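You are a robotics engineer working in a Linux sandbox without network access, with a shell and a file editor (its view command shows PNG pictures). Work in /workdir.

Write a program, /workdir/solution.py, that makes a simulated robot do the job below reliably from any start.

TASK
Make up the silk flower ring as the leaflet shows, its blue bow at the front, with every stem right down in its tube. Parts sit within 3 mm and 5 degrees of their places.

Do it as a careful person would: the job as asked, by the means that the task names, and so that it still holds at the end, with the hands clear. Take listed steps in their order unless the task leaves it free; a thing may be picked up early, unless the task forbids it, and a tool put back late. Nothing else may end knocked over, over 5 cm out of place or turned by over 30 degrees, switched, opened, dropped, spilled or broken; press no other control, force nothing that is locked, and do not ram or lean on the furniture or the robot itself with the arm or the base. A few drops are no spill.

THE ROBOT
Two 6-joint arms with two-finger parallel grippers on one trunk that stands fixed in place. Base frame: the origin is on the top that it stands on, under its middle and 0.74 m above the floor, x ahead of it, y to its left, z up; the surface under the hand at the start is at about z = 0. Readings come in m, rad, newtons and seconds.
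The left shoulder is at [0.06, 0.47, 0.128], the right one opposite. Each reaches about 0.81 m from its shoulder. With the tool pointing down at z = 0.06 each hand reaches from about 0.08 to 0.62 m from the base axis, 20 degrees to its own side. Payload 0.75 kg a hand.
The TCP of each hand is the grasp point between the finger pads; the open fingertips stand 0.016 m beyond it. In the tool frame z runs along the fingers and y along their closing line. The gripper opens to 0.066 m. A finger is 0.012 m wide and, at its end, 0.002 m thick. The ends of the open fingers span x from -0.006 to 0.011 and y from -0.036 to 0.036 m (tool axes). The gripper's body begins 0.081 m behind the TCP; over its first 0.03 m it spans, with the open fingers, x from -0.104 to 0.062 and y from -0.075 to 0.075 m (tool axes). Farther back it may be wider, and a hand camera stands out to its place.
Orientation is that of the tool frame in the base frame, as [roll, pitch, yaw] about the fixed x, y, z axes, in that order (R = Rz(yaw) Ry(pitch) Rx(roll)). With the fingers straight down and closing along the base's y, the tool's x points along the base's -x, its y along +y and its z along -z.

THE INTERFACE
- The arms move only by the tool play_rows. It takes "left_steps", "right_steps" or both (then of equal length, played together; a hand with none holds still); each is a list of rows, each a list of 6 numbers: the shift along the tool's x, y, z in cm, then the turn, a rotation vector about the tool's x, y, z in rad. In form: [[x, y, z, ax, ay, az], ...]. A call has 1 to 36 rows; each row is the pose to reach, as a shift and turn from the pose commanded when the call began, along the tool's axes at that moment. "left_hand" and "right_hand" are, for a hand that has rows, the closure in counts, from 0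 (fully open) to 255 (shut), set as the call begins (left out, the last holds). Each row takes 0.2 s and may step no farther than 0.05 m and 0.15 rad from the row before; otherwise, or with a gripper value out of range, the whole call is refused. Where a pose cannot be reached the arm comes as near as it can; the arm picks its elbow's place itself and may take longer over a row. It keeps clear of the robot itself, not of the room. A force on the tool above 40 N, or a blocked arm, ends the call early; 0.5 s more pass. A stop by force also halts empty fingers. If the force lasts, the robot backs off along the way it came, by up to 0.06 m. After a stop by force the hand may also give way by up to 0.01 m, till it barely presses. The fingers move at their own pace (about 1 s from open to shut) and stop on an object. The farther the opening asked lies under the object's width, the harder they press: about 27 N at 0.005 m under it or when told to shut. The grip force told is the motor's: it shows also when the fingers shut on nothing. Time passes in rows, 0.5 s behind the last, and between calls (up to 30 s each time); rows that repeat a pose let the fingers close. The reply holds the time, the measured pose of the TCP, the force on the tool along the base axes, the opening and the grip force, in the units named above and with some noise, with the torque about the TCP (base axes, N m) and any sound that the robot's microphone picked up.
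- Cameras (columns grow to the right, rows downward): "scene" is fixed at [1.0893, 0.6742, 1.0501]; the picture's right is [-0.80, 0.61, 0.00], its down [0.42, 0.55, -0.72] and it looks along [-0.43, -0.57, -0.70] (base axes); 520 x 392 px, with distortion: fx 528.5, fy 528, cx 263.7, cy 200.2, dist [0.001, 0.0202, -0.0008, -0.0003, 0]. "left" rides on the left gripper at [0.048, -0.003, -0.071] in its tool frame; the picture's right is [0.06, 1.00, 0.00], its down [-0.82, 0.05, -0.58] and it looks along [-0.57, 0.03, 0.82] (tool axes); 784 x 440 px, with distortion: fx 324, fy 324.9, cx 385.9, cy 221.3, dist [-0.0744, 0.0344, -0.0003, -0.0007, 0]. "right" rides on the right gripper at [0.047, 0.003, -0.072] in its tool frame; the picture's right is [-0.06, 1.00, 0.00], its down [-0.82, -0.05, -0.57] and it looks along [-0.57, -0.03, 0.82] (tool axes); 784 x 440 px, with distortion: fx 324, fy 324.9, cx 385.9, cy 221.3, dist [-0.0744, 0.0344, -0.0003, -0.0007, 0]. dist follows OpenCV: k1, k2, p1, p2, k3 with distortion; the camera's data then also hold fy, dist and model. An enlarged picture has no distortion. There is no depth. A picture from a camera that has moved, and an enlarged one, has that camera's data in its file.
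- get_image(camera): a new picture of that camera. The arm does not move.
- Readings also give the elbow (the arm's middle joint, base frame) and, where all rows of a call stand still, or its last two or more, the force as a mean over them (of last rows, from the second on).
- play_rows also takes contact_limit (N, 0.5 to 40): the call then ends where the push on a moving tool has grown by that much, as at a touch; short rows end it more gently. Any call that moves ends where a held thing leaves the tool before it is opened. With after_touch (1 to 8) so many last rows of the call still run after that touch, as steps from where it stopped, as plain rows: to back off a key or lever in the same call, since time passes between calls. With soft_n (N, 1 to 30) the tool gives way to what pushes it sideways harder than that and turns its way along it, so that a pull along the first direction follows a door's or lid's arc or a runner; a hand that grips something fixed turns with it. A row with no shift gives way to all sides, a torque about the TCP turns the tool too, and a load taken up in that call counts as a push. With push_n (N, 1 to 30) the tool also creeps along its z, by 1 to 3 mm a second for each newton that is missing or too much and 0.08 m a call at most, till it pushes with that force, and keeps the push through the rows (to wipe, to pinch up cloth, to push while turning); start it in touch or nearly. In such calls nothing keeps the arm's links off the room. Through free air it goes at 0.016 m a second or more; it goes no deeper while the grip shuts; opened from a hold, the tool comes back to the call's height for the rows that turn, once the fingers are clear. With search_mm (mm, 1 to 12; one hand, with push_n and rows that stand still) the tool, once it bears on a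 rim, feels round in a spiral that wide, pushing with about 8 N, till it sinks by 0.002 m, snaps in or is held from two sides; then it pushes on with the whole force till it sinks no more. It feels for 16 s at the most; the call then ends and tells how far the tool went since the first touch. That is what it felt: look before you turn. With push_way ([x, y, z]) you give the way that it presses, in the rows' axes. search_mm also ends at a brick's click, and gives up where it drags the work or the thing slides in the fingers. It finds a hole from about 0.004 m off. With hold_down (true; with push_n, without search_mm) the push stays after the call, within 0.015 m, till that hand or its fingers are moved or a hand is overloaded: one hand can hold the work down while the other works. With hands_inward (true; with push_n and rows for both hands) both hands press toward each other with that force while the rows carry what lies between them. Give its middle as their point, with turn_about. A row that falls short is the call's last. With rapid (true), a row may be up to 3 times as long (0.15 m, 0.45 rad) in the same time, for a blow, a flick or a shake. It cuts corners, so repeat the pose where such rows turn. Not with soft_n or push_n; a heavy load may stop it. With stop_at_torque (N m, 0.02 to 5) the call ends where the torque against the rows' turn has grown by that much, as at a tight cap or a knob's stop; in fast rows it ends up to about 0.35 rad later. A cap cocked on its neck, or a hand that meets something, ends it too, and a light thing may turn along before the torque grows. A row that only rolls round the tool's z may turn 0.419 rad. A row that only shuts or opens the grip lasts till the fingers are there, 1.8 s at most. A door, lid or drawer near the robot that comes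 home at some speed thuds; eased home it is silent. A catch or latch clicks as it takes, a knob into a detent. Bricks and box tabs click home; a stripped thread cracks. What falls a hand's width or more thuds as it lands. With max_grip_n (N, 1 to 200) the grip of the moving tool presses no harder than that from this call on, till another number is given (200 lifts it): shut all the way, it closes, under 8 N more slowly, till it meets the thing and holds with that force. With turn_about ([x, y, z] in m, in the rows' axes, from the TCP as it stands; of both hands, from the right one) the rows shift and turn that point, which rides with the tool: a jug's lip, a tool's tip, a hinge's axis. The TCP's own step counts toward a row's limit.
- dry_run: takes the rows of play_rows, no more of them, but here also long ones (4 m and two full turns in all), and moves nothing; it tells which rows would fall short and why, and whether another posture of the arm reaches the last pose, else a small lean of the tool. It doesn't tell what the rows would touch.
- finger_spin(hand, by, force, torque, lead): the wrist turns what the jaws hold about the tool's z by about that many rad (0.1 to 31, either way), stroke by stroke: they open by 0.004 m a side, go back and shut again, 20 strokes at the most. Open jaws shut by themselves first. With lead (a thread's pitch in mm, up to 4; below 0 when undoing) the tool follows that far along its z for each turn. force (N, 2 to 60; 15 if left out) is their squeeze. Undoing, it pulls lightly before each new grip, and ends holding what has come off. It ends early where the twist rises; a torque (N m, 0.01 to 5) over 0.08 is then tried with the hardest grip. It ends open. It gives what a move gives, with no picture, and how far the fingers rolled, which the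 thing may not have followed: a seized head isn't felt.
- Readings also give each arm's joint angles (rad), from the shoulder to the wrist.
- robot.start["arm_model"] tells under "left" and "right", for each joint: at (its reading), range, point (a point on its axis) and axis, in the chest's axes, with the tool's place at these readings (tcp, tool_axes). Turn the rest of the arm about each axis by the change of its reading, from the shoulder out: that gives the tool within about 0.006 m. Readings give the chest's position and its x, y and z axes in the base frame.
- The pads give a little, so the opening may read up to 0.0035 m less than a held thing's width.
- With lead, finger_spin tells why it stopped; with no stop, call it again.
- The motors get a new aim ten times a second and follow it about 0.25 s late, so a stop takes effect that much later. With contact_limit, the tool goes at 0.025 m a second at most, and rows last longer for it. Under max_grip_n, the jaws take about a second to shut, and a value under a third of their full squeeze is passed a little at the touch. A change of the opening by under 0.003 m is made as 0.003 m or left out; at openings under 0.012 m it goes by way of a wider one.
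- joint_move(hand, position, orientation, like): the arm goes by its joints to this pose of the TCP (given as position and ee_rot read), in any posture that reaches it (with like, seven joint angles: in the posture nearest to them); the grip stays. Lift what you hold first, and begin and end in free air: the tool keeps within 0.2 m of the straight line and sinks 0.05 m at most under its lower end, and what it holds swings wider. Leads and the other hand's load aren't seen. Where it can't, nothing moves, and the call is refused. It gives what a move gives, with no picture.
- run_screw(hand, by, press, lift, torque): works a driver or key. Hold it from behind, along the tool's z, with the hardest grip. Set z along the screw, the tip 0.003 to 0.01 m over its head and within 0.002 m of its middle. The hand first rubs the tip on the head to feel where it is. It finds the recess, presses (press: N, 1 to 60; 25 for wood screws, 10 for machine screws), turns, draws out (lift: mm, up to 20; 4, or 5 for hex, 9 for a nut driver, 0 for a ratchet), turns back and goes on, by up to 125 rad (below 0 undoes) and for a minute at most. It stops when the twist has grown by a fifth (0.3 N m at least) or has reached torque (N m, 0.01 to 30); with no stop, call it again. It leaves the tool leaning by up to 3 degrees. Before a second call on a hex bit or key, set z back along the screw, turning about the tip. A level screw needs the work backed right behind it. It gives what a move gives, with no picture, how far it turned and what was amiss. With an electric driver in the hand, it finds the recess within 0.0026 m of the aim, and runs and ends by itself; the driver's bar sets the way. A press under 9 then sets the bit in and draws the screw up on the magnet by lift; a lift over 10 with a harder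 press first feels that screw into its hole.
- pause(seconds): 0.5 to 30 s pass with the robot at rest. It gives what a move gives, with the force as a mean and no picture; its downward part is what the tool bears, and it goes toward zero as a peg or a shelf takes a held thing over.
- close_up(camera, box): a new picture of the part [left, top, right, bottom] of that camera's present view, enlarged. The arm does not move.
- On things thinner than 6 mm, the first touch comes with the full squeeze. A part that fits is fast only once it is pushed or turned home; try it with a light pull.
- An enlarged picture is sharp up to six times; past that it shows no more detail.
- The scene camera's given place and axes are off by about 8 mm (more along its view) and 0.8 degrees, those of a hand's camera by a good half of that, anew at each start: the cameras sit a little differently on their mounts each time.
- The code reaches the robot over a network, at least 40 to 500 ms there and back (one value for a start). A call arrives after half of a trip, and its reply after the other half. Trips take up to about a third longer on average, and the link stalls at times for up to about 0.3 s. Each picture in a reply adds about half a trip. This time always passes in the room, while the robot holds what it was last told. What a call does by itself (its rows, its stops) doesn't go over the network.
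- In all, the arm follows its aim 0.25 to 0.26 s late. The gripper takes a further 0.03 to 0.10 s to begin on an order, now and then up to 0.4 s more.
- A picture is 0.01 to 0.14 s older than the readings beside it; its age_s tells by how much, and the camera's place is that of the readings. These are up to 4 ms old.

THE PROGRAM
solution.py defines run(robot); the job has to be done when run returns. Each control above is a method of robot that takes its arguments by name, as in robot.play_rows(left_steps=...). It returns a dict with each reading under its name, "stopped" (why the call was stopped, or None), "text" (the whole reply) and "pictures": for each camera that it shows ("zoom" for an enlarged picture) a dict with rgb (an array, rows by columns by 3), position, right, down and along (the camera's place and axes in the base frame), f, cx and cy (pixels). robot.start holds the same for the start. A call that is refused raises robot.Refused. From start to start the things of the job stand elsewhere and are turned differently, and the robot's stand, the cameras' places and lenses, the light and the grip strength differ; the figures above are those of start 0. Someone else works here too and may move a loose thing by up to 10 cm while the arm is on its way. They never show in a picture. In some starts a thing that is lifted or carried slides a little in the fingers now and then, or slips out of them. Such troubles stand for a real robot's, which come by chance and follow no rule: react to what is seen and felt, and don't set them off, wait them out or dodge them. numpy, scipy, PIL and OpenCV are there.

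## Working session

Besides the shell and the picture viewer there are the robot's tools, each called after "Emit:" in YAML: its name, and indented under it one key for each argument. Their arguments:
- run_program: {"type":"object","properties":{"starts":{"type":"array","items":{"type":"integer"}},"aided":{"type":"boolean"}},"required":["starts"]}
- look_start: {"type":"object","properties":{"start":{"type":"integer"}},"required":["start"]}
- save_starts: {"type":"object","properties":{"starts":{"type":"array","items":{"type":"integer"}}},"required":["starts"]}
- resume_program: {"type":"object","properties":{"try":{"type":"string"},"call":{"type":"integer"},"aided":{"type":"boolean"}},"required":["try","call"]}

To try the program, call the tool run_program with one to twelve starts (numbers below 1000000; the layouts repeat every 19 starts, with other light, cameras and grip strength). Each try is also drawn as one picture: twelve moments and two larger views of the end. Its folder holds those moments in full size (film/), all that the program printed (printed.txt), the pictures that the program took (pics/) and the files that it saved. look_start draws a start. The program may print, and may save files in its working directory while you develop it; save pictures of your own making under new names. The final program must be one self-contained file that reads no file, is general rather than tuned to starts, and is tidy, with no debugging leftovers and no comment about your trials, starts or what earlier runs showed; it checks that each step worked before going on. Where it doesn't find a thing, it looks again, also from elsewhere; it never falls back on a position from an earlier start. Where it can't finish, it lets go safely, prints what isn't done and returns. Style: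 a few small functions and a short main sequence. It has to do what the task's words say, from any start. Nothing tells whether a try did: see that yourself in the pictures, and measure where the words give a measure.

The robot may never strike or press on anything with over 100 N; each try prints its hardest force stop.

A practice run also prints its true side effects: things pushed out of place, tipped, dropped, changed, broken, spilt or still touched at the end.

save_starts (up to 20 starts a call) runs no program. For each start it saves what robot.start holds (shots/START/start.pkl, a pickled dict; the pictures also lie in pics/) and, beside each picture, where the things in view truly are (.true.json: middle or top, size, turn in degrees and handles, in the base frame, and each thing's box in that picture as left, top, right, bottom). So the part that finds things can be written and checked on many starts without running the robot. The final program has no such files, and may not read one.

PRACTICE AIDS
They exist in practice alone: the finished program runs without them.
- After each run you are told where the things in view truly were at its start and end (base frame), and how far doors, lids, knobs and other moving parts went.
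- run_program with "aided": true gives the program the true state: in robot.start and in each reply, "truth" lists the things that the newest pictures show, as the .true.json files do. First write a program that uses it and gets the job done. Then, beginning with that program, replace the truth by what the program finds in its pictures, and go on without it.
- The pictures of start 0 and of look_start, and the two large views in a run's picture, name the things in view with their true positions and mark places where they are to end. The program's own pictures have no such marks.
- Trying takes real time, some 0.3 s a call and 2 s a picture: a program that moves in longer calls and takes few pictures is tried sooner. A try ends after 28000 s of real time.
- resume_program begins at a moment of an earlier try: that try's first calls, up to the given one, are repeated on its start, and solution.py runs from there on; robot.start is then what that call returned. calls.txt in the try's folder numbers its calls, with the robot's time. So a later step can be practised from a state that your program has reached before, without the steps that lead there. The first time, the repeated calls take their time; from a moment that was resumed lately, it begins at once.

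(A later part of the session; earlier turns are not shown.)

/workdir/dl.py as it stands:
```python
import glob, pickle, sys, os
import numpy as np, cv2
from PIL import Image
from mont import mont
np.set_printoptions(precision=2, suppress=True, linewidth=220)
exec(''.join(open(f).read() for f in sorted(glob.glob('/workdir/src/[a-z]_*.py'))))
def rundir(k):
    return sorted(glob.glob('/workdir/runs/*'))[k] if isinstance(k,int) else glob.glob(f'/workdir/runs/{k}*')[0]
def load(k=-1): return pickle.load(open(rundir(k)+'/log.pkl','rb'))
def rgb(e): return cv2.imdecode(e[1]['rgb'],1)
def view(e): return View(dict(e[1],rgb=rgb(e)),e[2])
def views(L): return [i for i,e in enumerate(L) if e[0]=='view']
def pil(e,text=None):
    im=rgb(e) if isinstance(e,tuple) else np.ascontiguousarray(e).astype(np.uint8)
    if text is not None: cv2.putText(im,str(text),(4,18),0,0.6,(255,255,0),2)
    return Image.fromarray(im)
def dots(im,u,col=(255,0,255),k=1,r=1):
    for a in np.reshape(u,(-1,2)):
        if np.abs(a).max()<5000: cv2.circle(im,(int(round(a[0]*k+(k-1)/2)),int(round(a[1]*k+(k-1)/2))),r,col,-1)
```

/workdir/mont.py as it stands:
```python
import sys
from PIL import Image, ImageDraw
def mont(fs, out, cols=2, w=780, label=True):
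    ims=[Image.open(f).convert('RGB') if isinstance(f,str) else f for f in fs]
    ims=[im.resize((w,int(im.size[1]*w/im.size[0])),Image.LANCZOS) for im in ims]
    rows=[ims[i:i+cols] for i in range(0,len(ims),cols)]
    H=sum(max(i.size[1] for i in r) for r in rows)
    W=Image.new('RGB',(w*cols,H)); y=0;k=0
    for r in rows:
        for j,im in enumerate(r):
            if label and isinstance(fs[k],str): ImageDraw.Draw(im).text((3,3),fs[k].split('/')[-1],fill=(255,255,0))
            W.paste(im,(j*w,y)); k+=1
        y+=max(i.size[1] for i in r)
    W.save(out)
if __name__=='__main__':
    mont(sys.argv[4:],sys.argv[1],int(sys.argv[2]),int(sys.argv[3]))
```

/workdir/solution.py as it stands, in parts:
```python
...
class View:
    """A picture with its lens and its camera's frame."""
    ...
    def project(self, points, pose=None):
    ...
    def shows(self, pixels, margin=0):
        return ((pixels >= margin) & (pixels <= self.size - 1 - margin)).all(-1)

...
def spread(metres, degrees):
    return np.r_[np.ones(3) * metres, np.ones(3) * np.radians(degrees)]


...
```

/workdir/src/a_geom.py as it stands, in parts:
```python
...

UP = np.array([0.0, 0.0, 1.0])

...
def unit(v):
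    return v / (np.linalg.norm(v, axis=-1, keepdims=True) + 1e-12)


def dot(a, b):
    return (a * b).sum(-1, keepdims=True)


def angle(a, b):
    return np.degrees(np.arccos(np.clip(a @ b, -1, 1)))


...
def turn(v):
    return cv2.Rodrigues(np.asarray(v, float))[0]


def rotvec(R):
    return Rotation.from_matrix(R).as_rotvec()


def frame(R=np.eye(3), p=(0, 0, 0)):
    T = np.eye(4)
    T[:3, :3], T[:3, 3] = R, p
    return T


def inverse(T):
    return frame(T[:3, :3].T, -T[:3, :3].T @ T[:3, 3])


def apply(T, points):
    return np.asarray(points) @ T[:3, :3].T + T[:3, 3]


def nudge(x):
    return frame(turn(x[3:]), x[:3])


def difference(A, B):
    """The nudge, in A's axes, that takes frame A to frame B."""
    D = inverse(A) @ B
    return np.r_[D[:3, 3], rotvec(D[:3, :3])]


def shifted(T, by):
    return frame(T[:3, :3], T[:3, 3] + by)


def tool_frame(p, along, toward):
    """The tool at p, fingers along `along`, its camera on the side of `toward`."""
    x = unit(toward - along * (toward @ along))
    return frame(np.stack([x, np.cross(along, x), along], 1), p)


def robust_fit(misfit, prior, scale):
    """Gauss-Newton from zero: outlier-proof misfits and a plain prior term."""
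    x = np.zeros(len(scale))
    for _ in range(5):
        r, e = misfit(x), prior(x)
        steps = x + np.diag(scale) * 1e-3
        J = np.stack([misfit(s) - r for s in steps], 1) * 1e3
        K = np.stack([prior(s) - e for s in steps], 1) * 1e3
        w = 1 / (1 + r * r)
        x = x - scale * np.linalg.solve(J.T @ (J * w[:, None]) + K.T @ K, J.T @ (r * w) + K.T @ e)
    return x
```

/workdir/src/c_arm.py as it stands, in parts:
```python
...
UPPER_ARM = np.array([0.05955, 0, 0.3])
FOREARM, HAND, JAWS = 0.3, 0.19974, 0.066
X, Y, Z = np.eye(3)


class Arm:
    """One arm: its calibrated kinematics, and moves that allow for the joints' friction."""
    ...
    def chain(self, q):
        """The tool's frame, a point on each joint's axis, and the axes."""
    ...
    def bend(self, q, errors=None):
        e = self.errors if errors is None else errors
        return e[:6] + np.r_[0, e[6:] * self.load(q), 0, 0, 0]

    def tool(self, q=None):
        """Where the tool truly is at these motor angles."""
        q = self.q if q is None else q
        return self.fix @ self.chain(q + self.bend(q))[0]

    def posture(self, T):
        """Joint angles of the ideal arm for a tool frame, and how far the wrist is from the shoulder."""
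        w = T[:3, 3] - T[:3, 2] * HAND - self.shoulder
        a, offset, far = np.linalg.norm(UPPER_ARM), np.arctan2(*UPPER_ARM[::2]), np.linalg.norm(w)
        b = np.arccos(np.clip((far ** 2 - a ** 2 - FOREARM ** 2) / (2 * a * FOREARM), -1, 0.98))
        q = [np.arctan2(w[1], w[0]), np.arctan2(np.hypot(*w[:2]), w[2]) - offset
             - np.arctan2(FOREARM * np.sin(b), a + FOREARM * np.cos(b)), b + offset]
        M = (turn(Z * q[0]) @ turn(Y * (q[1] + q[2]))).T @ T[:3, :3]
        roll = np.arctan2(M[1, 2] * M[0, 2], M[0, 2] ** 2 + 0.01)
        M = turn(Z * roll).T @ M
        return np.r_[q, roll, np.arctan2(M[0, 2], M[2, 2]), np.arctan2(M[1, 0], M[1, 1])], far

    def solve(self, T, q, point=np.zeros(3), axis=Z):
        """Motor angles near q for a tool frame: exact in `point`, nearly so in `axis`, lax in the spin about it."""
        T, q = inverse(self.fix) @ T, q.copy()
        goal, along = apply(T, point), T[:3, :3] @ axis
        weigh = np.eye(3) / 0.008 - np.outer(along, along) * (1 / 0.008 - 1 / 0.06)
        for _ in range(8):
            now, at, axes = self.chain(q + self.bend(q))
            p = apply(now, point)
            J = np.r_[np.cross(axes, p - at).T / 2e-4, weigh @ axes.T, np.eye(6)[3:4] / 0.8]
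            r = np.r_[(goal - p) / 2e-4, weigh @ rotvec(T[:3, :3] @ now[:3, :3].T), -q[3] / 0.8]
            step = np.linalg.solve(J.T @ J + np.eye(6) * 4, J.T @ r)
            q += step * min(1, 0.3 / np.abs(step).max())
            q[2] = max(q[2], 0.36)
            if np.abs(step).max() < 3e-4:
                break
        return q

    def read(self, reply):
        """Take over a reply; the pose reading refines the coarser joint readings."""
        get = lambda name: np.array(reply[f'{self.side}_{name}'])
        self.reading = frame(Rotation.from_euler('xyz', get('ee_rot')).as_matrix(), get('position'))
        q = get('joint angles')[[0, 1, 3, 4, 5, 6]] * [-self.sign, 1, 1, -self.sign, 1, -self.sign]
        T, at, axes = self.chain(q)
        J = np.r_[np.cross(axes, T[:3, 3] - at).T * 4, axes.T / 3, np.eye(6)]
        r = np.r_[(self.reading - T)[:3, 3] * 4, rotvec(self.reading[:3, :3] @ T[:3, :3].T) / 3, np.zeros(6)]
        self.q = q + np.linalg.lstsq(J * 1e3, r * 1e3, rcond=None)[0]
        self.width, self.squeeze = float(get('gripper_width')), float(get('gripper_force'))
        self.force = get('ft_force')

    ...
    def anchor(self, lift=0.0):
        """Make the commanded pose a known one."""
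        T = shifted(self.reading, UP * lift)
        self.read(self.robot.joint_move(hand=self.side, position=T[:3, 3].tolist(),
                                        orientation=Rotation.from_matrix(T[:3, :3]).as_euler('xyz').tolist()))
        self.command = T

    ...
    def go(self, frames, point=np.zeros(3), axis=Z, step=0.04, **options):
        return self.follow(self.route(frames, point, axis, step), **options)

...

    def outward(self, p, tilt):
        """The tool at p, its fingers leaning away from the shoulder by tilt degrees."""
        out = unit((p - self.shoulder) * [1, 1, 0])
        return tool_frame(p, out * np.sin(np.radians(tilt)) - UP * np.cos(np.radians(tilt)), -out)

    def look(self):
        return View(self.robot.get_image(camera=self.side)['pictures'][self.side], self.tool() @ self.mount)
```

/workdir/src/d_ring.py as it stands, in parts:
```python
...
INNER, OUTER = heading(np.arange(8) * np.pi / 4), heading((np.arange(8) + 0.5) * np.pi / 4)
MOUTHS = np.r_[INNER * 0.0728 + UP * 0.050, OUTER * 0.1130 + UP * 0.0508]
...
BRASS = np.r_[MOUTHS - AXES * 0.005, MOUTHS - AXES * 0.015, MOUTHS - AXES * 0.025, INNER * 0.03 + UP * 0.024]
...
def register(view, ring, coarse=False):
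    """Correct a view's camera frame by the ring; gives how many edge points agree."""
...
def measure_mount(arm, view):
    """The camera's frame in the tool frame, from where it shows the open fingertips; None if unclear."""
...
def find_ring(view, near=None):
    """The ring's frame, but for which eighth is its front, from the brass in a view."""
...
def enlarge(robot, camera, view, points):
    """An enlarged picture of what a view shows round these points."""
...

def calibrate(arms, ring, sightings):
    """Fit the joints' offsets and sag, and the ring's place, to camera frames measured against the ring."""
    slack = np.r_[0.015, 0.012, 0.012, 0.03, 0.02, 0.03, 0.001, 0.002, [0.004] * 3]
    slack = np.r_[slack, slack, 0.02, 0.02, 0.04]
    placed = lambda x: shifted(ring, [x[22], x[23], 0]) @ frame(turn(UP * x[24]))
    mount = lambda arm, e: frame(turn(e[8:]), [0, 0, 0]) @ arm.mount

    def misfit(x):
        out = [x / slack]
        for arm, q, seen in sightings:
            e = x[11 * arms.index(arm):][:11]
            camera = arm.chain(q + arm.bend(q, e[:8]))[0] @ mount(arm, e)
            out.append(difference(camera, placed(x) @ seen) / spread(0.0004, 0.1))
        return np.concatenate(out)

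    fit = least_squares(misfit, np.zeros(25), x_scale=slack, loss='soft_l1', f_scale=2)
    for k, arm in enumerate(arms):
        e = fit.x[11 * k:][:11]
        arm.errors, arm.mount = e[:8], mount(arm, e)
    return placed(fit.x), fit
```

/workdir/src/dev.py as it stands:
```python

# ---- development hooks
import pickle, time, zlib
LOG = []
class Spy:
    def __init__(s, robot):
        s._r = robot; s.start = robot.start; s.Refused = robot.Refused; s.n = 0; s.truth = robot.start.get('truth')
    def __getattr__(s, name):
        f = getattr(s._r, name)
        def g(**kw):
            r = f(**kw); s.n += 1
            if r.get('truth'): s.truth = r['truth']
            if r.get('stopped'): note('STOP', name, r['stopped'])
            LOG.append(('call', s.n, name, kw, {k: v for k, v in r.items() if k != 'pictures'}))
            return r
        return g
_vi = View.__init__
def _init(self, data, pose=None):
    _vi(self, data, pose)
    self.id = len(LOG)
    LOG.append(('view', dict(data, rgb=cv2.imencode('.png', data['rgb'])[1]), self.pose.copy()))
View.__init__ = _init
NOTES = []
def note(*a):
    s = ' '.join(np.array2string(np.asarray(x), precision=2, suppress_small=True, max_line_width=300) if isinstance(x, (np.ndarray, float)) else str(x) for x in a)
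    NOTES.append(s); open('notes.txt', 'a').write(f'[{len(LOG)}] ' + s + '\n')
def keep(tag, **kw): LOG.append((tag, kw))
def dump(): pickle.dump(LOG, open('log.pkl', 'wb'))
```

```bash
cd /workdir; python - <<'E'
import re
s=open('src/a_geom.py').read()
old=s[s.index('def tool_frame'):s.index('def robust_fit')]
new='''def across(v, axis):
    """The direction of v's part that is square to axis."""
    return unit(v - axis * dot(v, axis))


def leaning(axis, way, degrees):
    """The tool pointing down an axis, its fingers leaning toward `way` and its camera behind them."""
    way = across(way, axis)
    return frame(np.stack([-way, np.cross(axis, way), -axis], 1) @ turn(Y * -np.radians(degrees)))


'''
s=s.replace(old,new).replace("UP = np.array([0.0, 0.0, 1.0])","X, Y, Z = np.eye(3)\nUP = Z")
open('src/a_geom.py','w').write(s)

s=open('src/c_arm.py').read()
s=s.replace("X, Y, Z = np.eye(3)\n","")
s=s.replace("FOREARM, HAND, JAWS = 0.3, 0.19974, 0.066","FOREARM, HAND, JAWS, STRAIGHTEST = 0.3, 0.19974, 0.066, 0.42")
old=s[s.index('    def posture'):s.index('    def read')]
new='''    def posture(self, T):
        """Joint angles for a tool frame, and how far the wrist is from the shoulder."""
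        T = inverse(self.fix) @ T
        w = T[:3, 3] - T[:3, 2] * HAND - self.shoulder
        a, offset, far = np.linalg.norm(UPPER_ARM), np.arctan2(*UPPER_ARM[::2]), np.linalg.norm(w)
        b = np.arccos(np.clip((far ** 2 - a ** 2 - FOREARM ** 2) / (2 * a * FOREARM), -1, 0.98))
        q = [np.arctan2(w[1], w[0]), np.arctan2(np.hypot(*w[:2]), w[2]) - offset
             - np.arctan2(FOREARM * np.sin(b), a + FOREARM * np.cos(b)), b + offset]
        M = (turn(Z * q[0]) @ turn(Y * (q[1] + q[2]))).T @ T[:3, :3]
        roll = np.arctan2(M[1, 2] * M[0, 2], M[0, 2] ** 2 + 1e-5)
        M = turn(Z * roll).T @ M
        return np.r_[q, roll, np.arctan2(M[0, 2], M[2, 2]), np.arctan2(M[1, 0], M[1, 1])], far

    def solve(self, T, q, point=np.zeros(3), axis=Z):
        """Motor angles near q for a tool frame: exact in `point`, nearly so in `axis`, lax in the spin about it."""
        T, q = inverse(self.fix) @ T, q.copy()
        goal, along = apply(T, point), T[:3, :3] @ axis
        weigh = np.eye(3) / 0.008 - np.outer(along, along) * (1 / 0.008 - 1 / 0.06)
        for _ in range(12):
            now, at, axes = self.chain(q + self.bend(q))
            p = apply(now, point)
            J = np.r_[np.cross(axes, p - at).T / 2e-4, weigh @ axes.T, np.eye(6)[3:4] / 0.8]
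            r = np.r_[(goal - p) / 2e-4, weigh @ rotvec(T[:3, :3] @ now[:3, :3].T), -q[3] / 0.8]
            H, g = J.T @ J + np.eye(6) * 4, J.T @ r
            if q[2] + np.linalg.solve(H, g)[2] < STRAIGHTEST:
                H[2, 2] += 1e10
                g[2] += 1e10 * (STRAIGHTEST - q[2])
            step = np.linalg.solve(H, g)
            q += step * min(1, 0.3 / np.abs(step).max())
            if np.abs(step).max() < 3e-4:
                break
        return q

'''
s=s.replace(old,new)
old=s[s.index('    def outward'):s.index('    def look')]
new='''    def aimed(self, eye, target):
        """The tool frame that has the hand's camera at eye, looking at target."""
        T = leaning(UP, target - eye, angle(unit(target - eye), -UP) - 35)
        return shifted(T, eye - apply(T, self.mount[:3, 3]))

'''
s=s.replace(old,new)
open('src/c_arm.py','w').write(s)

s=open('src/d_ring.py').read()
old=s[s.index('def calibrate'):]
new='''def calibrate(arm, ring, sightings):
    """Fit the joints' offsets and sag, the arm's foot and the camera's mount to views registered on the ring."""
    slack = np.r_[0.05, 0.02, 0.02, 0.05, 0.03, 0.08, 0.001, 0.002,
                  0.02, 0.02, 0.004, 0.006, 0.006, 1e-4, spread(0.0007, 0.25)]
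    points, foot = apply(ring, BRASS), frame(p=arm.shoulder)
    models = lambda x: (x[:8], foot @ nudge(x[8:14]) @ inverse(foot), nudge(x[14:]) @ arm.finger_mount)

    def misfit(x):
        errors, fix, mount = models(x)
        out = [x / slack]
        for q, view in sightings:
            pixels = view.project(points)
            off = view.project(points, fix @ arm.chain(q + arm.bend(q, errors))[0] @ mount) - pixels
            out.append(off[view.shows(pixels)].ravel() / 0.7)
        return np.concatenate(out)

    fit = least_squares(misfit, np.zeros(20), x_scale=slack, max_nfev=12)
    arm.errors, arm.fix, arm.mount = models(fit.x)
    return fit
'''
s=s.replace(old,new)
open('src/d_ring.py','w').write(s)
E
cat > exp/e6.py <<'E'
def run(robot):
    robot = Spy(robot)
    try:
        keep('truth', things=robot.start.get('truth'))
        arms = [Arm(robot, 'left'), Arm(robot, 'right')]
        for a in arms:
            a.anchor(0.02)
            a.go([a.aimed(np.array([0.27, a.sign * 0.40, 0.33]), np.array([0.47, a.sign * 0.33, 0.05]))])
        scene = View(robot.get_image(camera='scene')['pictures']['scene'])
        ring = find_ring(scene)
        z = enlarge(robot, 'scene', scene, apply(ring, np.r_[INNER * 0.135, MOUTHS * 1.1]))
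        ring = find_ring(z, ring); note('ring', ring[:2, 3] * 1000, register(z, ring, True))
        scene.pose = z.pose; C = ring[:3, 3]
        keep('ring', ring=ring, pose=z.pose, id=z.id)
        v = enlarge(robot, 'scene', scene, np.array([[x, y, z] for x, z in ((.28, 0), (0.15, 0.2)) for y in (-.1, .17)])); keep('leaflet', id=v.id)
        for a in arms:
            v = enlarge(robot, 'scene', scene, C + np.array([[x, y * a.sign, z] for x in (-.14, .14) for y in (.16, .42) for z in (0, 0.1)])); keep('rack', id=v.id, side=a.side)
        for a in arms:
            s = np.array([1, a.sign, 1]); S = []; mounts = []
            given = a.mount
            for k, (eye, target) in enumerate([((-0.12, 0.16, 0.29), (0, 0, 0)), ((-0.02, 0.19, 0.22), (0, 0, 0.03)), ((-0.15, 0.11, 0.22), (0, 0, 0.03)), ((-0.14, 0.19, 0.2), (0, 0, 0.11)),
                                ((-0.14, 0.27, 0.28), (0, 0, 0.07)), ((0.0, 0.44, 0.33), (0, 0.16, 0)), ((-0.13, 0.42, 0.33), (0.03, 0.16, 0)), ((-0.17, 0.29, 0.35), (0.08, 0.29, 0))]):
                T = a.aimed(C + eye * s, C + target * s)
                a.go([T]); v = a.look(); err = difference(a.tool(), T) * 1000
                m = measure_mount(a, v)
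                if m is not None and k < 4: mounts.append(difference(given, m))
                if mounts: a.finger_mount = given @ nudge(np.median(mounts, 0))
                if not S: a.mount = a.finger_mount
                v.pose = p0 = a.tool() @ a.mount
                n = register(v, ring, True) if k < 7 else 0
                note(a.side, k, 'err', err, 'mount', m is not None, 'agree', n, difference(p0, v.pose) * 1000, a.q)
                if n > 100:
                    S.append((a.q, v)); fit = calibrate(a, ring, S)
                keep('sight', side=a.side, q=a.q, T=v.pose, n=n, id=v.id, k=k)
            note('fit', fit.x * 1000, np.sqrt((fit.fun[20:] ** 2).mean()) * 0.7)
            keep('cal', side=a.side, errors=a.errors, fix=a.fix, mount=a.mount, finger=a.finger_mount)
    finally:
        dump()
E
cat src/[a-d]_*.py src/dev.py exp/e6.py > solution.py; python - <<'E'
from dl import *
print(leaning(UP,X,0).round(2)); print(leaning(UP,X,30).round(2))
E
```

```text
[[-1.  0.  0.  0.]
 [ 0.  1.  0.  0.]
 [ 0.  0. -1.  0.]
 [ 0.  0.  0.  1.]]
[[-0.87  0.    0.5   0.  ]
 [ 0.    1.    0.    0.  ]
 [-0.5   0.   -0.87  0.  ]
 [ 0.    0.    0.    1.  ]]
```

Emit:
run_program:
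  starts: [0,1,4,5,7,8]
  aided: true

```text
start 0: the program ran to its end; ended at 74 s after 41 calls; force stops 0; side effects: none; picture: runs/009_start0/film.png
truly, at the start (base frame, m): flower ring base middle [0.487, -0.066, 0.027], turned 92.0 degrees; silk daisy pick middle [0.482, -0.346, 0.05], turned 86.0 degrees; silk rose pick middle [0.565, 0.156, 0.054], turned 90.0 degrees; silk anemone pick middle [0.471, 0.31, 0.052], turned 90.0 degrees; silk rose pick middle [0.473, -0.423, 0.054], turned 86.0 degrees; silk daisy pick middle [0.397, -0.262, 0.05], turned 86.0 degrees; silk rose pick middle [0.472, 0.236, 0.054], turned 90.0 degrees; silk anemone pick middle [0.57, -0.348, 0.052], turned 86.0 degrees; silk rose pick middle [0.392, -0.341, 0.054], turned 86.0 degrees; eucalyptus sprig middle [0.471, 0.154, 0.054], turned 90.0 degrees; berry sprig middle [0.568, -0.428, 0.055], turned 86.0 degrees; eucalyptus sprig middle [0.384, -0.417, 0.054], turned 86.0 degrees; berry sprig middle [0.565, 0.312, 0.055], turned 90.0 degrees; eucalyptus sprig middle [0.381, 0.311, 0.054], turned 90.0 degrees; berry sprig middle [0.487, -0.269, 0.055], turned 86.0 degrees; eucalyptus sprig middle [0.561, 0.232, 0.054], turned 90.0 degrees
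truly, at the end (base frame, m): flower ring base middle [0.487, -0.066, 0.027], turned 92.0 degrees; silk daisy pick middle [0.482, -0.346, 0.05], turned 86.0 degrees; silk rose pick middle [0.565, 0.156, 0.054], turned 90.0 degrees; silk anemone pick middle [0.471, 0.31, 0.052], turned 90.0 degrees; silk rose pick middle [0.473, -0.423, 0.054], turned 86.0 degrees; silk daisy pick middle [0.397, -0.262, 0.05], turned 86.0 degrees; silk rose pick middle [0.472, 0.236, 0.054], turned 90.0 degrees; silk anemone pick middle [0.57, -0.348, 0.052], turned 86.0 degrees; silk rose pick middle [0.392, -0.341, 0.054], turned 86.0 degrees; eucalyptus sprig middle [0.471, 0.154, 0.054], turned 90.0 degrees; berry sprig middle [0.568, -0.428, 0.055], turned 86.0 degrees; eucalyptus sprig middle [0.384, -0.417, 0.054], turned 86.0 degrees; berry sprig middle [0.565, 0.312, 0.055], turned 90.0 degrees; eucalyptus sprig middle [0.381, 0.311, 0.054], turned 90.0 degrees; berry sprig middle [0.487, -0.269, 0.055], turned 86.0 degrees; eucalyptus sprig middle [0.561, 0.232, 0.054], turned 90.0 degrees

start 1: the program ran to its end; ended at 59 s after 41 calls; force stops 0; side effects: none; picture: runs/009_start1/film.png
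truly, at the start (base frame, m): flower ring base middle [0.467, -0.048, 0.027], turned 100.0 degrees; silk daisy pick middle [0.485, -0.356, 0.05], turned 87.0 degrees; silk rose pick middle [0.516, 0.162, 0.054], turned 81.0 degrees; silk anemone pick middle [0.448, 0.329, 0.052], turned 81.0 degrees; silk rose pick middle [0.478, -0.433, 0.054], turned 87.0 degrees; silk daisy pick middle [0.399, -0.273, 0.05], turned 87.0 degrees; silk rose pick middle [0.437, 0.255, 0.054], turned 81.0 degrees; silk anemone pick middle [0.573, -0.357, 0.052], turned 87.0 degrees; silk rose pick middle [0.395, -0.351, 0.054], turned 87.0 degrees; eucalyptus sprig middle [0.423, 0.175, 0.054], turned 81.0 degrees; berry sprig middle [0.572, -0.436, 0.055], turned 87.0 degrees; eucalyptus sprig middle [0.388, -0.428, 0.054], turned 87.0 degrees; berry sprig middle [0.541, 0.316, 0.055], turned 81.0 degrees; eucalyptus sprig middle [0.359, 0.344, 0.054], turned 81.0 degrees; berry sprig middle [0.489, -0.278, 0.055], turned 87.0 degrees; eucalyptus sprig middle [0.524, 0.238, 0.054], turned 81.0 degrees
truly, at the end (base frame, m): flower ring base middle [0.467, -0.048, 0.027], turned 100.0 degrees; silk daisy pick middle [0.485, -0.356, 0.05], turned 87.0 degrees; silk rose pick middle [0.516, 0.162, 0.054], turned 81.0 degrees; silk anemone pick middle [0.448, 0.329, 0.052], turned 81.0 degrees; silk rose pick middle [0.478, -0.433, 0.054], turned 87.0 degrees; silk daisy pick middle [0.399, -0.273, 0.05], turned 87.0 degrees; silk rose pick middle [0.437, 0.255, 0.054], turned 81.0 degrees; silk anemone pick middle [0.573, -0.357, 0.052], turned 87.0 degrees; silk rose pick middle [0.395, -0.351, 0.054], turned 87.0 degrees; eucalyptus sprig middle [0.423, 0.175, 0.054], turned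 81.0 degrees; berry sprig middle [0.572, -0.436, 0.055], turned 87.0 degrees; eucalyptus sprig middle [0.388, -0.428, 0.054], turned 87.0 degrees; berry sprig middle [0.541, 0.316, 0.055], turned 81.0 degrees; eucalyptus sprig middle [0.359, 0.344, 0.054], turned 81.0 degrees; berry sprig middle [0.489, -0.278, 0.055], turned 87.0 degrees; eucalyptus sprig middle [0.524, 0.238, 0.054], turned 81.0 degrees

start 4: the program ran to its end; ended at 58 s after 41 calls; force stops 0; side effects: none; picture: runs/009_start4/film.png
truly, at the start (base frame, m): flower ring base middle [0.494, -0.038, 0.027], turned 89.0 degrees; silk daisy pick middle [0.473, -0.36, 0.05], turned 90.0 degrees; silk rose pick middle [0.571, 0.152, 0.054], turned 90.0 degrees; silk anemone pick middle [0.477, 0.306, 0.052], turned 90.0 degrees; silk rose pick middle [0.47, -0.437, 0.054], turned 90.0 degrees; silk daisy pick middle [0.383, -0.282, 0.05], turned 90.0 degrees; silk rose pick middle [0.478, 0.232, 0.054], turned 90.0 degrees; silk anemone pick middle [0.562, -0.357, 0.052], turned 90.0 degrees; silk rose pick middle [0.383, -0.36, 0.054], turned 90.0 degrees; eucalyptus sprig middle [0.477, 0.15, 0.054], turned 90.0 degrees; berry sprig middle [0.564, -0.436, 0.055], turned 90.0 degrees; eucalyptus sprig middle [0.38, -0.437, 0.054], turned 90.0 degrees; berry sprig middle [0.571, 0.308, 0.055], turned 90.0 degrees; eucalyptus sprig middle [0.386, 0.307, 0.054], turned 90.0 degrees; berry sprig middle [0.473, -0.282, 0.055], turned 90.0 degrees; eucalyptus sprig middle [0.566, 0.229, 0.054], turned 90.0 degrees
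truly, at the end (base frame, m): flower ring base middle [0.494, -0.038, 0.027], turned 89.0 degrees; silk daisy pick middle [0.473, -0.36, 0.05], turned 90.0 degrees; silk rose pick middle [0.571, 0.152, 0.054], turned 90.0 degrees; silk anemone pick middle [0.477, 0.306, 0.052], turned 90.0 degrees; silk rose pick middle [0.47, -0.437, 0.054], turned 90.0 degrees; silk daisy pick middle [0.383, -0.282, 0.05], turned 90.0 degrees; silk rose pick middle [0.478, 0.232, 0.054], turned 90.0 degrees; silk anemone pick middle [0.562, -0.357, 0.052], turned 90.0 degrees; silk rose pick middle [0.383, -0.36, 0.054], turned 90.0 degrees; eucalyptus sprig middle [0.477, 0.15, 0.054], turned 90.0 degrees; berry sprig middle [0.564, -0.436, 0.055], turned 90.0 degrees; eucalyptus sprig middle [0.38, -0.437, 0.054], turned 90.0 degrees; berry sprig middle [0.571, 0.308, 0.055], turned 90.0 degrees; eucalyptus sprig middle [0.386, 0.307, 0.054], turned 90.0 degrees; berry sprig middle [0.473, -0.282, 0.055], turned 90.0 degrees; eucalyptus sprig middle [0.566, 0.229, 0.054], turned 90.0 degrees

start 5: the program ran to its end; ended at 52 s after 41 calls; force stops 0; side effects: none; picture: runs/009_start5/film.png
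truly, at the start (base frame, m): flower ring base middle [0.499, -0.024, 0.027], turned 90.0 degrees; silk daisy pick middle [0.459, -0.349, 0.05], turned 88.0 degrees; silk rose pick middle [0.557, 0.176, 0.054], turned 91.0 degrees; silk anemone pick middle [0.46, 0.328, 0.052], turned 91.0 degrees; silk rose pick middle [0.453, -0.426, 0.054], turned 88.0 degrees; silk daisy pick middle [0.371, -0.268, 0.05], turned 88.0 degrees; silk rose pick middle [0.463, 0.253, 0.054], turned 91.0 degrees; silk anemone pick middle [0.547, -0.348, 0.052], turned 88.0 degrees; silk rose pick middle [0.369, -0.347, 0.054], turned 88.0 degrees; eucalyptus sprig middle [0.463, 0.172, 0.054], turned 91.0 degrees; berry sprig middle [0.548, -0.427, 0.055], turned 88.0 degrees; eucalyptus sprig middle [0.363, -0.423, 0.054], turned 88.0 degrees; berry sprig middle [0.554, 0.332, 0.055], turned 91.0 degrees; eucalyptus sprig middle [0.37, 0.327, 0.054], turned 91.0 degrees; berry sprig middle [0.461, -0.272, 0.055], turned 88.0 degrees; eucalyptus sprig middle [0.552, 0.252, 0.054], turned 91.0 degrees
truly, at the end (base frame, m): flower ring base middle [0.499, -0.024, 0.027], turned 90.0 degrees; silk daisy pick middle [0.459, -0.349, 0.05], turned 88.0 degrees; silk rose pick middle [0.557, 0.176, 0.054], turned 91.0 degrees; silk anemone pick middle [0.46, 0.328, 0.052], turned 91.0 degrees; silk rose pick middle [0.453, -0.426, 0.054], turned 88.0 degrees; silk daisy pick middle [0.371, -0.268, 0.05], turned 88.0 degrees; silk rose pick middle [0.463, 0.253, 0.054], turned 91.0 degrees; silk anemone pick middle [0.547, -0.348, 0.052], turned 88.0 degrees; silk rose pick middle [0.369, -0.347, 0.054], turned 88.0 degrees; eucalyptus sprig middle [0.463, 0.172, 0.054], turned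 91.0 degrees; berry sprig middle [0.548, -0.427, 0.055], turned 88.0 degrees; eucalyptus sprig middle [0.363, -0.423, 0.054], turned 88.0 degrees; berry sprig middle [0.554, 0.332, 0.055], turned 91.0 degrees; eucalyptus sprig middle [0.37, 0.327, 0.054], turned 91.0 degrees; berry sprig middle [0.461, -0.272, 0.055], turned 88.0 degrees; eucalyptus sprig middle [0.552, 0.252, 0.054], turned 91.0 degrees

start 7: the program ran to its end; ended at 61 s after 41 calls; force stops 0; side effects: none; picture: runs/009_start7/film.png
truly, at the start (base frame, m): flower ring base middle [0.49, -0.035, 0.027], turned 94.0 degrees; silk daisy pick middle [0.46, -0.359, 0.05], turned 89.0 degrees; silk rose pick middle [0.538, 0.18, 0.054], turned 95.0 degrees; silk anemone pick middle [0.431, 0.325, 0.052], turned 95.0 degrees; silk rose pick middle [0.455, -0.436, 0.054], turned 89.0 degrees; silk daisy pick middle [0.372, -0.279, 0.05], turned 89.0 degrees; silk rose pick middle [0.438, 0.251, 0.054], turned 95.0 degrees; silk anemone pick middle [0.548, -0.357, 0.052], turned 89.0 degrees; silk rose pick middle [0.37, -0.357, 0.054], turned 89.0 degrees; eucalyptus sprig middle [0.444, 0.17, 0.054], turned 95.0 degrees; berry sprig middle [0.549, -0.436, 0.055], turned 89.0 degrees; eucalyptus sprig middle [0.365, -0.433, 0.054], turned 89.0 degrees; berry sprig middle [0.524, 0.336, 0.055], turned 95.0 degrees; eucalyptus sprig middle [0.341, 0.318, 0.054], turned 95.0 degrees; berry sprig middle [0.462, -0.281, 0.055], turned 89.0 degrees; eucalyptus sprig middle [0.527, 0.256, 0.054], turned 95.0 degrees
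truly, at the end (base frame, m): flower ring base middle [0.49, -0.035, 0.027], turned 94.0 degrees; silk daisy pick middle [0.46, -0.359, 0.05], turned 89.0 degrees; silk rose pick middle [0.538, 0.18, 0.054], turned 95.0 degrees; silk anemone pick middle [0.431, 0.325, 0.052], turned 95.0 degrees; silk rose pick middle [0.455, -0.436, 0.054], turned 89.0 degrees; silk daisy pick middle [0.372, -0.279, 0.05], turned 89.0 degrees; silk rose pick middle [0.438, 0.251, 0.054], turned 95.0 degrees; silk anemone pick middle [0.548, -0.357, 0.052], turned 89.0 degrees; silk rose pick middle [0.37, -0.357, 0.054], turned 89.0 degrees; eucalyptus sprig middle [0.444, 0.17, 0.054], turned 95.0 degrees; berry sprig middle [0.549, -0.436, 0.055], turned 89.0 degrees; eucalyptus sprig middle [0.365, -0.433, 0.054], turned 89.0 degrees; berry sprig middle [0.524, 0.336, 0.055], turned 95.0 degrees; eucalyptus sprig middle [0.341, 0.318, 0.054], turned 95.0 degrees; berry sprig middle [0.462, -0.281, 0.055], turned 89.0 degrees; eucalyptus sprig middle [0.527, 0.256, 0.054], turned 95.0 degrees

start 8: the program ran to its end; ended at 55 s after 41 calls; force stops 0; side effects: none; picture: runs/009_start8/film.png
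truly, at the start (base frame, m): flower ring base middle [0.457, -0.033, 0.027], turned 86.0 degrees; silk daisy pick middle [0.476, -0.356, 0.05], turned 92.0 degrees; silk rose pick middle [0.546, 0.168, 0.054], turned 86.0 degrees; silk anemone pick middle [0.463, 0.328, 0.052], turned 86.0 degrees; silk rose pick middle [0.476, -0.433, 0.054], turned 92.0 degrees; silk daisy pick middle [0.383, -0.282, 0.05], turned 92.0 degrees; silk rose pick middle [0.459, 0.254, 0.054], turned 86.0 degrees; silk anemone pick middle [0.564, -0.349, 0.052], turned 92.0 degrees; silk rose pick middle [0.386, -0.36, 0.054], turned 92.0 degrees; eucalyptus sprig middle [0.452, 0.172, 0.054], turned 86.0 degrees; berry sprig middle [0.57, -0.428, 0.055], turned 92.0 degrees; eucalyptus sprig middle [0.386, -0.437, 0.054], turned 92.0 degrees; berry sprig middle [0.556, 0.324, 0.055], turned 86.0 degrees; eucalyptus sprig middle [0.373, 0.334, 0.054], turned 86.0 degrees; berry sprig middle [0.473, -0.279, 0.055], turned 92.0 degrees; eucalyptus sprig middle [0.547, 0.245, 0.054], turned 86.0 degrees
truly, at the end (base frame, m): flower ring base middle [0.457, -0.033, 0.027], turned 86.0 degrees; silk daisy pick middle [0.476, -0.356, 0.05], turned 92.0 degrees; silk rose pick middle [0.546, 0.168, 0.054], turned 86.0 degrees; silk anemone pick middle [0.463, 0.328, 0.052], turned 86.0 degrees; silk rose pick middle [0.476, -0.433, 0.054], turned 92.0 degrees; silk daisy pick middle [0.383, -0.282, 0.05], turned 92.0 degrees; silk rose pick middle [0.459, 0.254, 0.054], turned 86.0 degrees; silk anemone pick middle [0.564, -0.349, 0.052], turned 92.0 degrees; silk rose pick middle [0.386, -0.36, 0.054], turned 92.0 degrees; eucalyptus sprig middle [0.452, 0.172, 0.054], turned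 86.0 degrees; berry sprig middle [0.57, -0.428, 0.055], turned 92.0 degrees; eucalyptus sprig middle [0.386, -0.437, 0.054], turned 92.0 degrees; berry sprig middle [0.556, 0.324, 0.055], turned 86.0 degrees; eucalyptus sprig middle [0.373, 0.334, 0.054], turned 86.0 degrees; berry sprig middle [0.473, -0.279, 0.055], turned 92.0 degrees; eucalyptus sprig middle [0.547, 0.245, 0.054], turned 86.0 degrees
```

```bash
cd /workdir; cat runs/009_start0/notes.txt; grep -h -E "fit|ring" runs/009_*/notes.txt; grep -h agree runs/009_*/notes.txt | sed 's/.*agree \([0-9]*\).*/\1/' | tr '\n' ' '; python -c "
from dl import *
L=load('009_start4'); V=views(L)
mont([pil(L[i],i) for i in V[2:]],'v/m.png',cols=5,w=390)
"
```

```text
[11] ring [484. -68.] 265
[24] left 0 err [ 0.56  0.08 -1.76 -3.79 30.68 -2.39] mount True agree 261 [-23.44   2.07   8.3  -49.43 105.29  10.27] [-0.89  0.75  0.45 -0.    1.92  0.04]
[28] left 1 err [-0.05 -0.04 -2.   -2.57 -4.07  4.11] mount True agree 242 [-0.67 -2.   -2.57 -6.07  1.97  2.26] [-0.68  0.81  0.54 -0.22  1.7   0.78]
[32] left 2 err [ 1.15  0.41  3.8  -1.92  4.98 -2.98] mount True agree 241 [ 0.41 -0.45 -1.23 -1.53 -3.22 -6.94] [-0.93  0.64  0.84 -0.05  1.54 -0.27]
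[36] left 3 err [-0.27 -0.64  0.34 -1.75 -1.05  1.38] mount True agree 253 [-1.12 -0.8  -0.77 -0.11  2.85 -0.13] [-0.81  0.22  1.6  -0.19  0.78  0.2 ]
[40] left 4 err [ 1.45 -0.59  0.77  1.95  3.69 -0.77] mount True agree 269 [ 0.62 -1.05  0.76 -1.79 -0.22 -3.06] [-0.68  0.11  1.46 -0.24  1.28  0.46]
[44] left 5 err [-1.66 -0.37 -0.75 -0.8  -4.2  -1.06] mount True agree 259 [-0.33  7.26 -4.18 13.59  4.06  4.88] [-0.24  0.39  0.91 -0.18  1.86  1.33]
[48] left 6 err [ 0.87 -0.21  0.69  3.08  2.16 -3.15] mount True agree 248 [-1.14  1.03 -1.63  2.34  2.38  1.31] [-0.36 -0.03  1.48 -0.18  1.62  0.68]
[52] left 7 err [ 0.64 -0.96 -0.55  0.31  3.31 -1.24] mount True agree 0 [0. 0. 0. 0. 0. 0.] [-0.62  0.12  1.25 -0.09  1.81 -0.59]
[53] fit [-19.4   -2.51  -2.26  92.19 -43.58 -43.03   0.5   -2.06 -15.08 -10.48  -2.95   5.81  -0.44  -0.    -0.91  -2.42  -0.07  -1.31   1.08  -0.13] 0.18
[57] right 0 err [-0.76 -0.91  0.11 -3.63  0.15  6.89] mount True agree 260 [ -5.85   0.27  -1.02  -8.83  46.08 -43.66] [ 0.7   0.26  1.25 -0.01  1.63 -0.24]
[61] right 1 err [ 1.55  1.78 -0.22 -5.24  2.35 -1.14] mount True agree 244 [ 1.01 -1.9   1.28 -8.47 -0.58  0.27] [ 0.52  0.39  1.24  0.13  1.4  -0.9 ]
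[65] right 2 err [-1.05  0.51  0.53 -4.07 -2.77  1.19] mount True agree 240 [-0.79  0.67 -0.67  2.15  2.66  2.41] [ 0.82  0.22  1.49 -0.05  1.28  0.25]
[69] right 3 err [-0.02 -0.12  0.15  0.77 -6.08 -0.38] mount True agree 266 [ 0.29 -0.46  0.38 -0.46 -2.58 -0.83] [ 0.62 -0.1   1.98  0.24  0.71 -0.4 ]
[73] right 4 err [-0.36  0.49  1.13 -2.19 -0.65  4.23] mount True agree 254 [ 0.54 -0.39  0.16  1.47 -2.4  -1.55] [ 0.43 -0.17  1.77  0.2   1.27 -0.63]
[77] right 5 err [-0.19  0.54 -1.19  1.05  0.57  1.47] mount True agree 250 [-0.6   0.7  -0.07  0.46 -0.61 -3.12] [-0.01  0.25  1.08  0.08  1.81 -1.5 ]
[81] right 6 err [-0.03 -0.25 -0.76  1.9   6.49  0.54] mount True agree 243 [ 1.62  2.43 -0.39  4.01 -2.23 -2.49] [ 0.02 -0.18  1.61  0.1   1.63 -0.93]
[85] right 7 err [-0.17  0.81  1.3   0.61  3.98  1.78] mount True agree 0 [0. 0. 0. 0. 0. 0.] [ 0.38 -0.14  1.51 -0.03  1.76  0.44]
[86] fit [  8.02 -10.19  -1.98  11.03  -7.88 -55.27   0.19   1.15   2.93  -7.27   0.85   6.24  12.32   0.    -1.31  -0.31   1.12   6.03   1.52  -0.16] 0.13
[11] ring [484. -68.] 265
[53] fit [-19.4   -2.51  -2.26  92.19 -43.58 -43.03   0.5   -2.06 -15.08 -10.48  -2.95   5.81  -0.44  -0.    -0.91  -2.42  -0.07  -1.31   1.08  -0.13] 0.18
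[86] fit [  8.02 -10.19  -1.98  11.03  -7.88 -55.27   0.19   1.15   2.93  -7.27   0.85   6.24  12.32   0.    -1.31  -0.31   1.12   6.03   1.52  -0.16] 0.13
[11] ring [474. -36.] 296
[53] fit [ 21.11  -5.39   6.26 -51.58  -2.8   57.07   0.45  -1.28   6.59  12.28  -1.69  -0.31  -3.72   0.    -0.76   0.12  -1.24   9.86  -7.15   0.17] 0.26
[86] fit [ -2.01 -10.01   5.05  24.25   3.42 -30.1    0.6    2.06  15.63  10.35   0.99   2.69   1.83  -0.    -0.75   0.19   1.03   1.44  -4.1   -0.09] 0.13
[11] ring [468. -20.] 276
[53] fit [-42.87   1.2   10.5   61.3   22.56 -16.7    0.2   -2.62  -7.09  23.72   2.68   7.58  -1.4   -0.    -0.12  -1.2   -0.03  -5.87  -9.58  -0.05] 0.3
[86] fit [-20.57  -8.1   17.19   0.87 -37.09 -42.32   0.41  -3.49 -38.63  26.86   0.11  -0.47   2.36  -0.    -1.19   1.01   0.66   0.53  -1.62  -0.13] 0.17
[11] ring [504. -48.] 265
[53] fit [ 26.17   7.3   12.38 -70.4    1.45  -7.59  -0.28  -2.7    6.66 -22.54  -0.28  -2.49 -10.32   0.    -0.62  -0.06   0.38  -2.18  -7.06  -0.02] 0.17
[86] fit [ -4.98  -8.49 -15.82  29.01  23.51 -27.32   0.55   1.72  11.06 -25.74  -0.37  -0.7    9.48  -0.    -0.94   0.45   1.18   4.63  -7.88  -0.08] 0.17
[11] ring [476. -30.] 259
[53] fit [ -3.61  12.57 -26.97  71.01  18.76  -8.54   0.03   3.87 -21.01  -7.31  -1.4   -0.62  -5.29  -0.    -0.45   0.37   0.38  -6.4   -8.79  -0.03] 0.21
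[86] fit [ 27.01  -9.06  -7.21 -35.44   4.23  49.7    0.05  -0.09  -6.31   0.09  -1.27 -14.77   7.26   0.    -1.32  -0.44  -0.05   4.64  -2.38   0.15] 0.21
[11] ring [458. -40.] 256
[53] fit [ 24.96  -9.77   4.61 -17.12  26.06 -35.69   0.28  -0.67  -0.39 -14.12  -0.27   0.51   3.59   0.    -0.82  -0.59   0.94  -1.9   -2.7   -0.11] 0.17
[86] fit [ 21.51 -14.53  -8.6   -6.41 -14.02 -19.23   0.79   4.05   8.92 -12.84  -0.76  -1.39   5.94   0.    -1.41  -2.27   0.75   1.43  -6.59  -0.06] 0.3
261 242 241 253 269 259 248 0 260 244 240 266 254 250 243 0 274 226 235 256 253 246 217 0 259 253 240 277 266 248 233 0 254 214 227 238 245 249 224 0 241 257 244 243 266 245 254 0 269 234 243 264 274 250 230 0 251 236 227 252 247 254 205 0 257 208 214 259 255 253 191 0 240 225 218 252 231 238 180 0 264 240 247 266 267 239 236 0 253 240 221 250 264 246 230 0 
```

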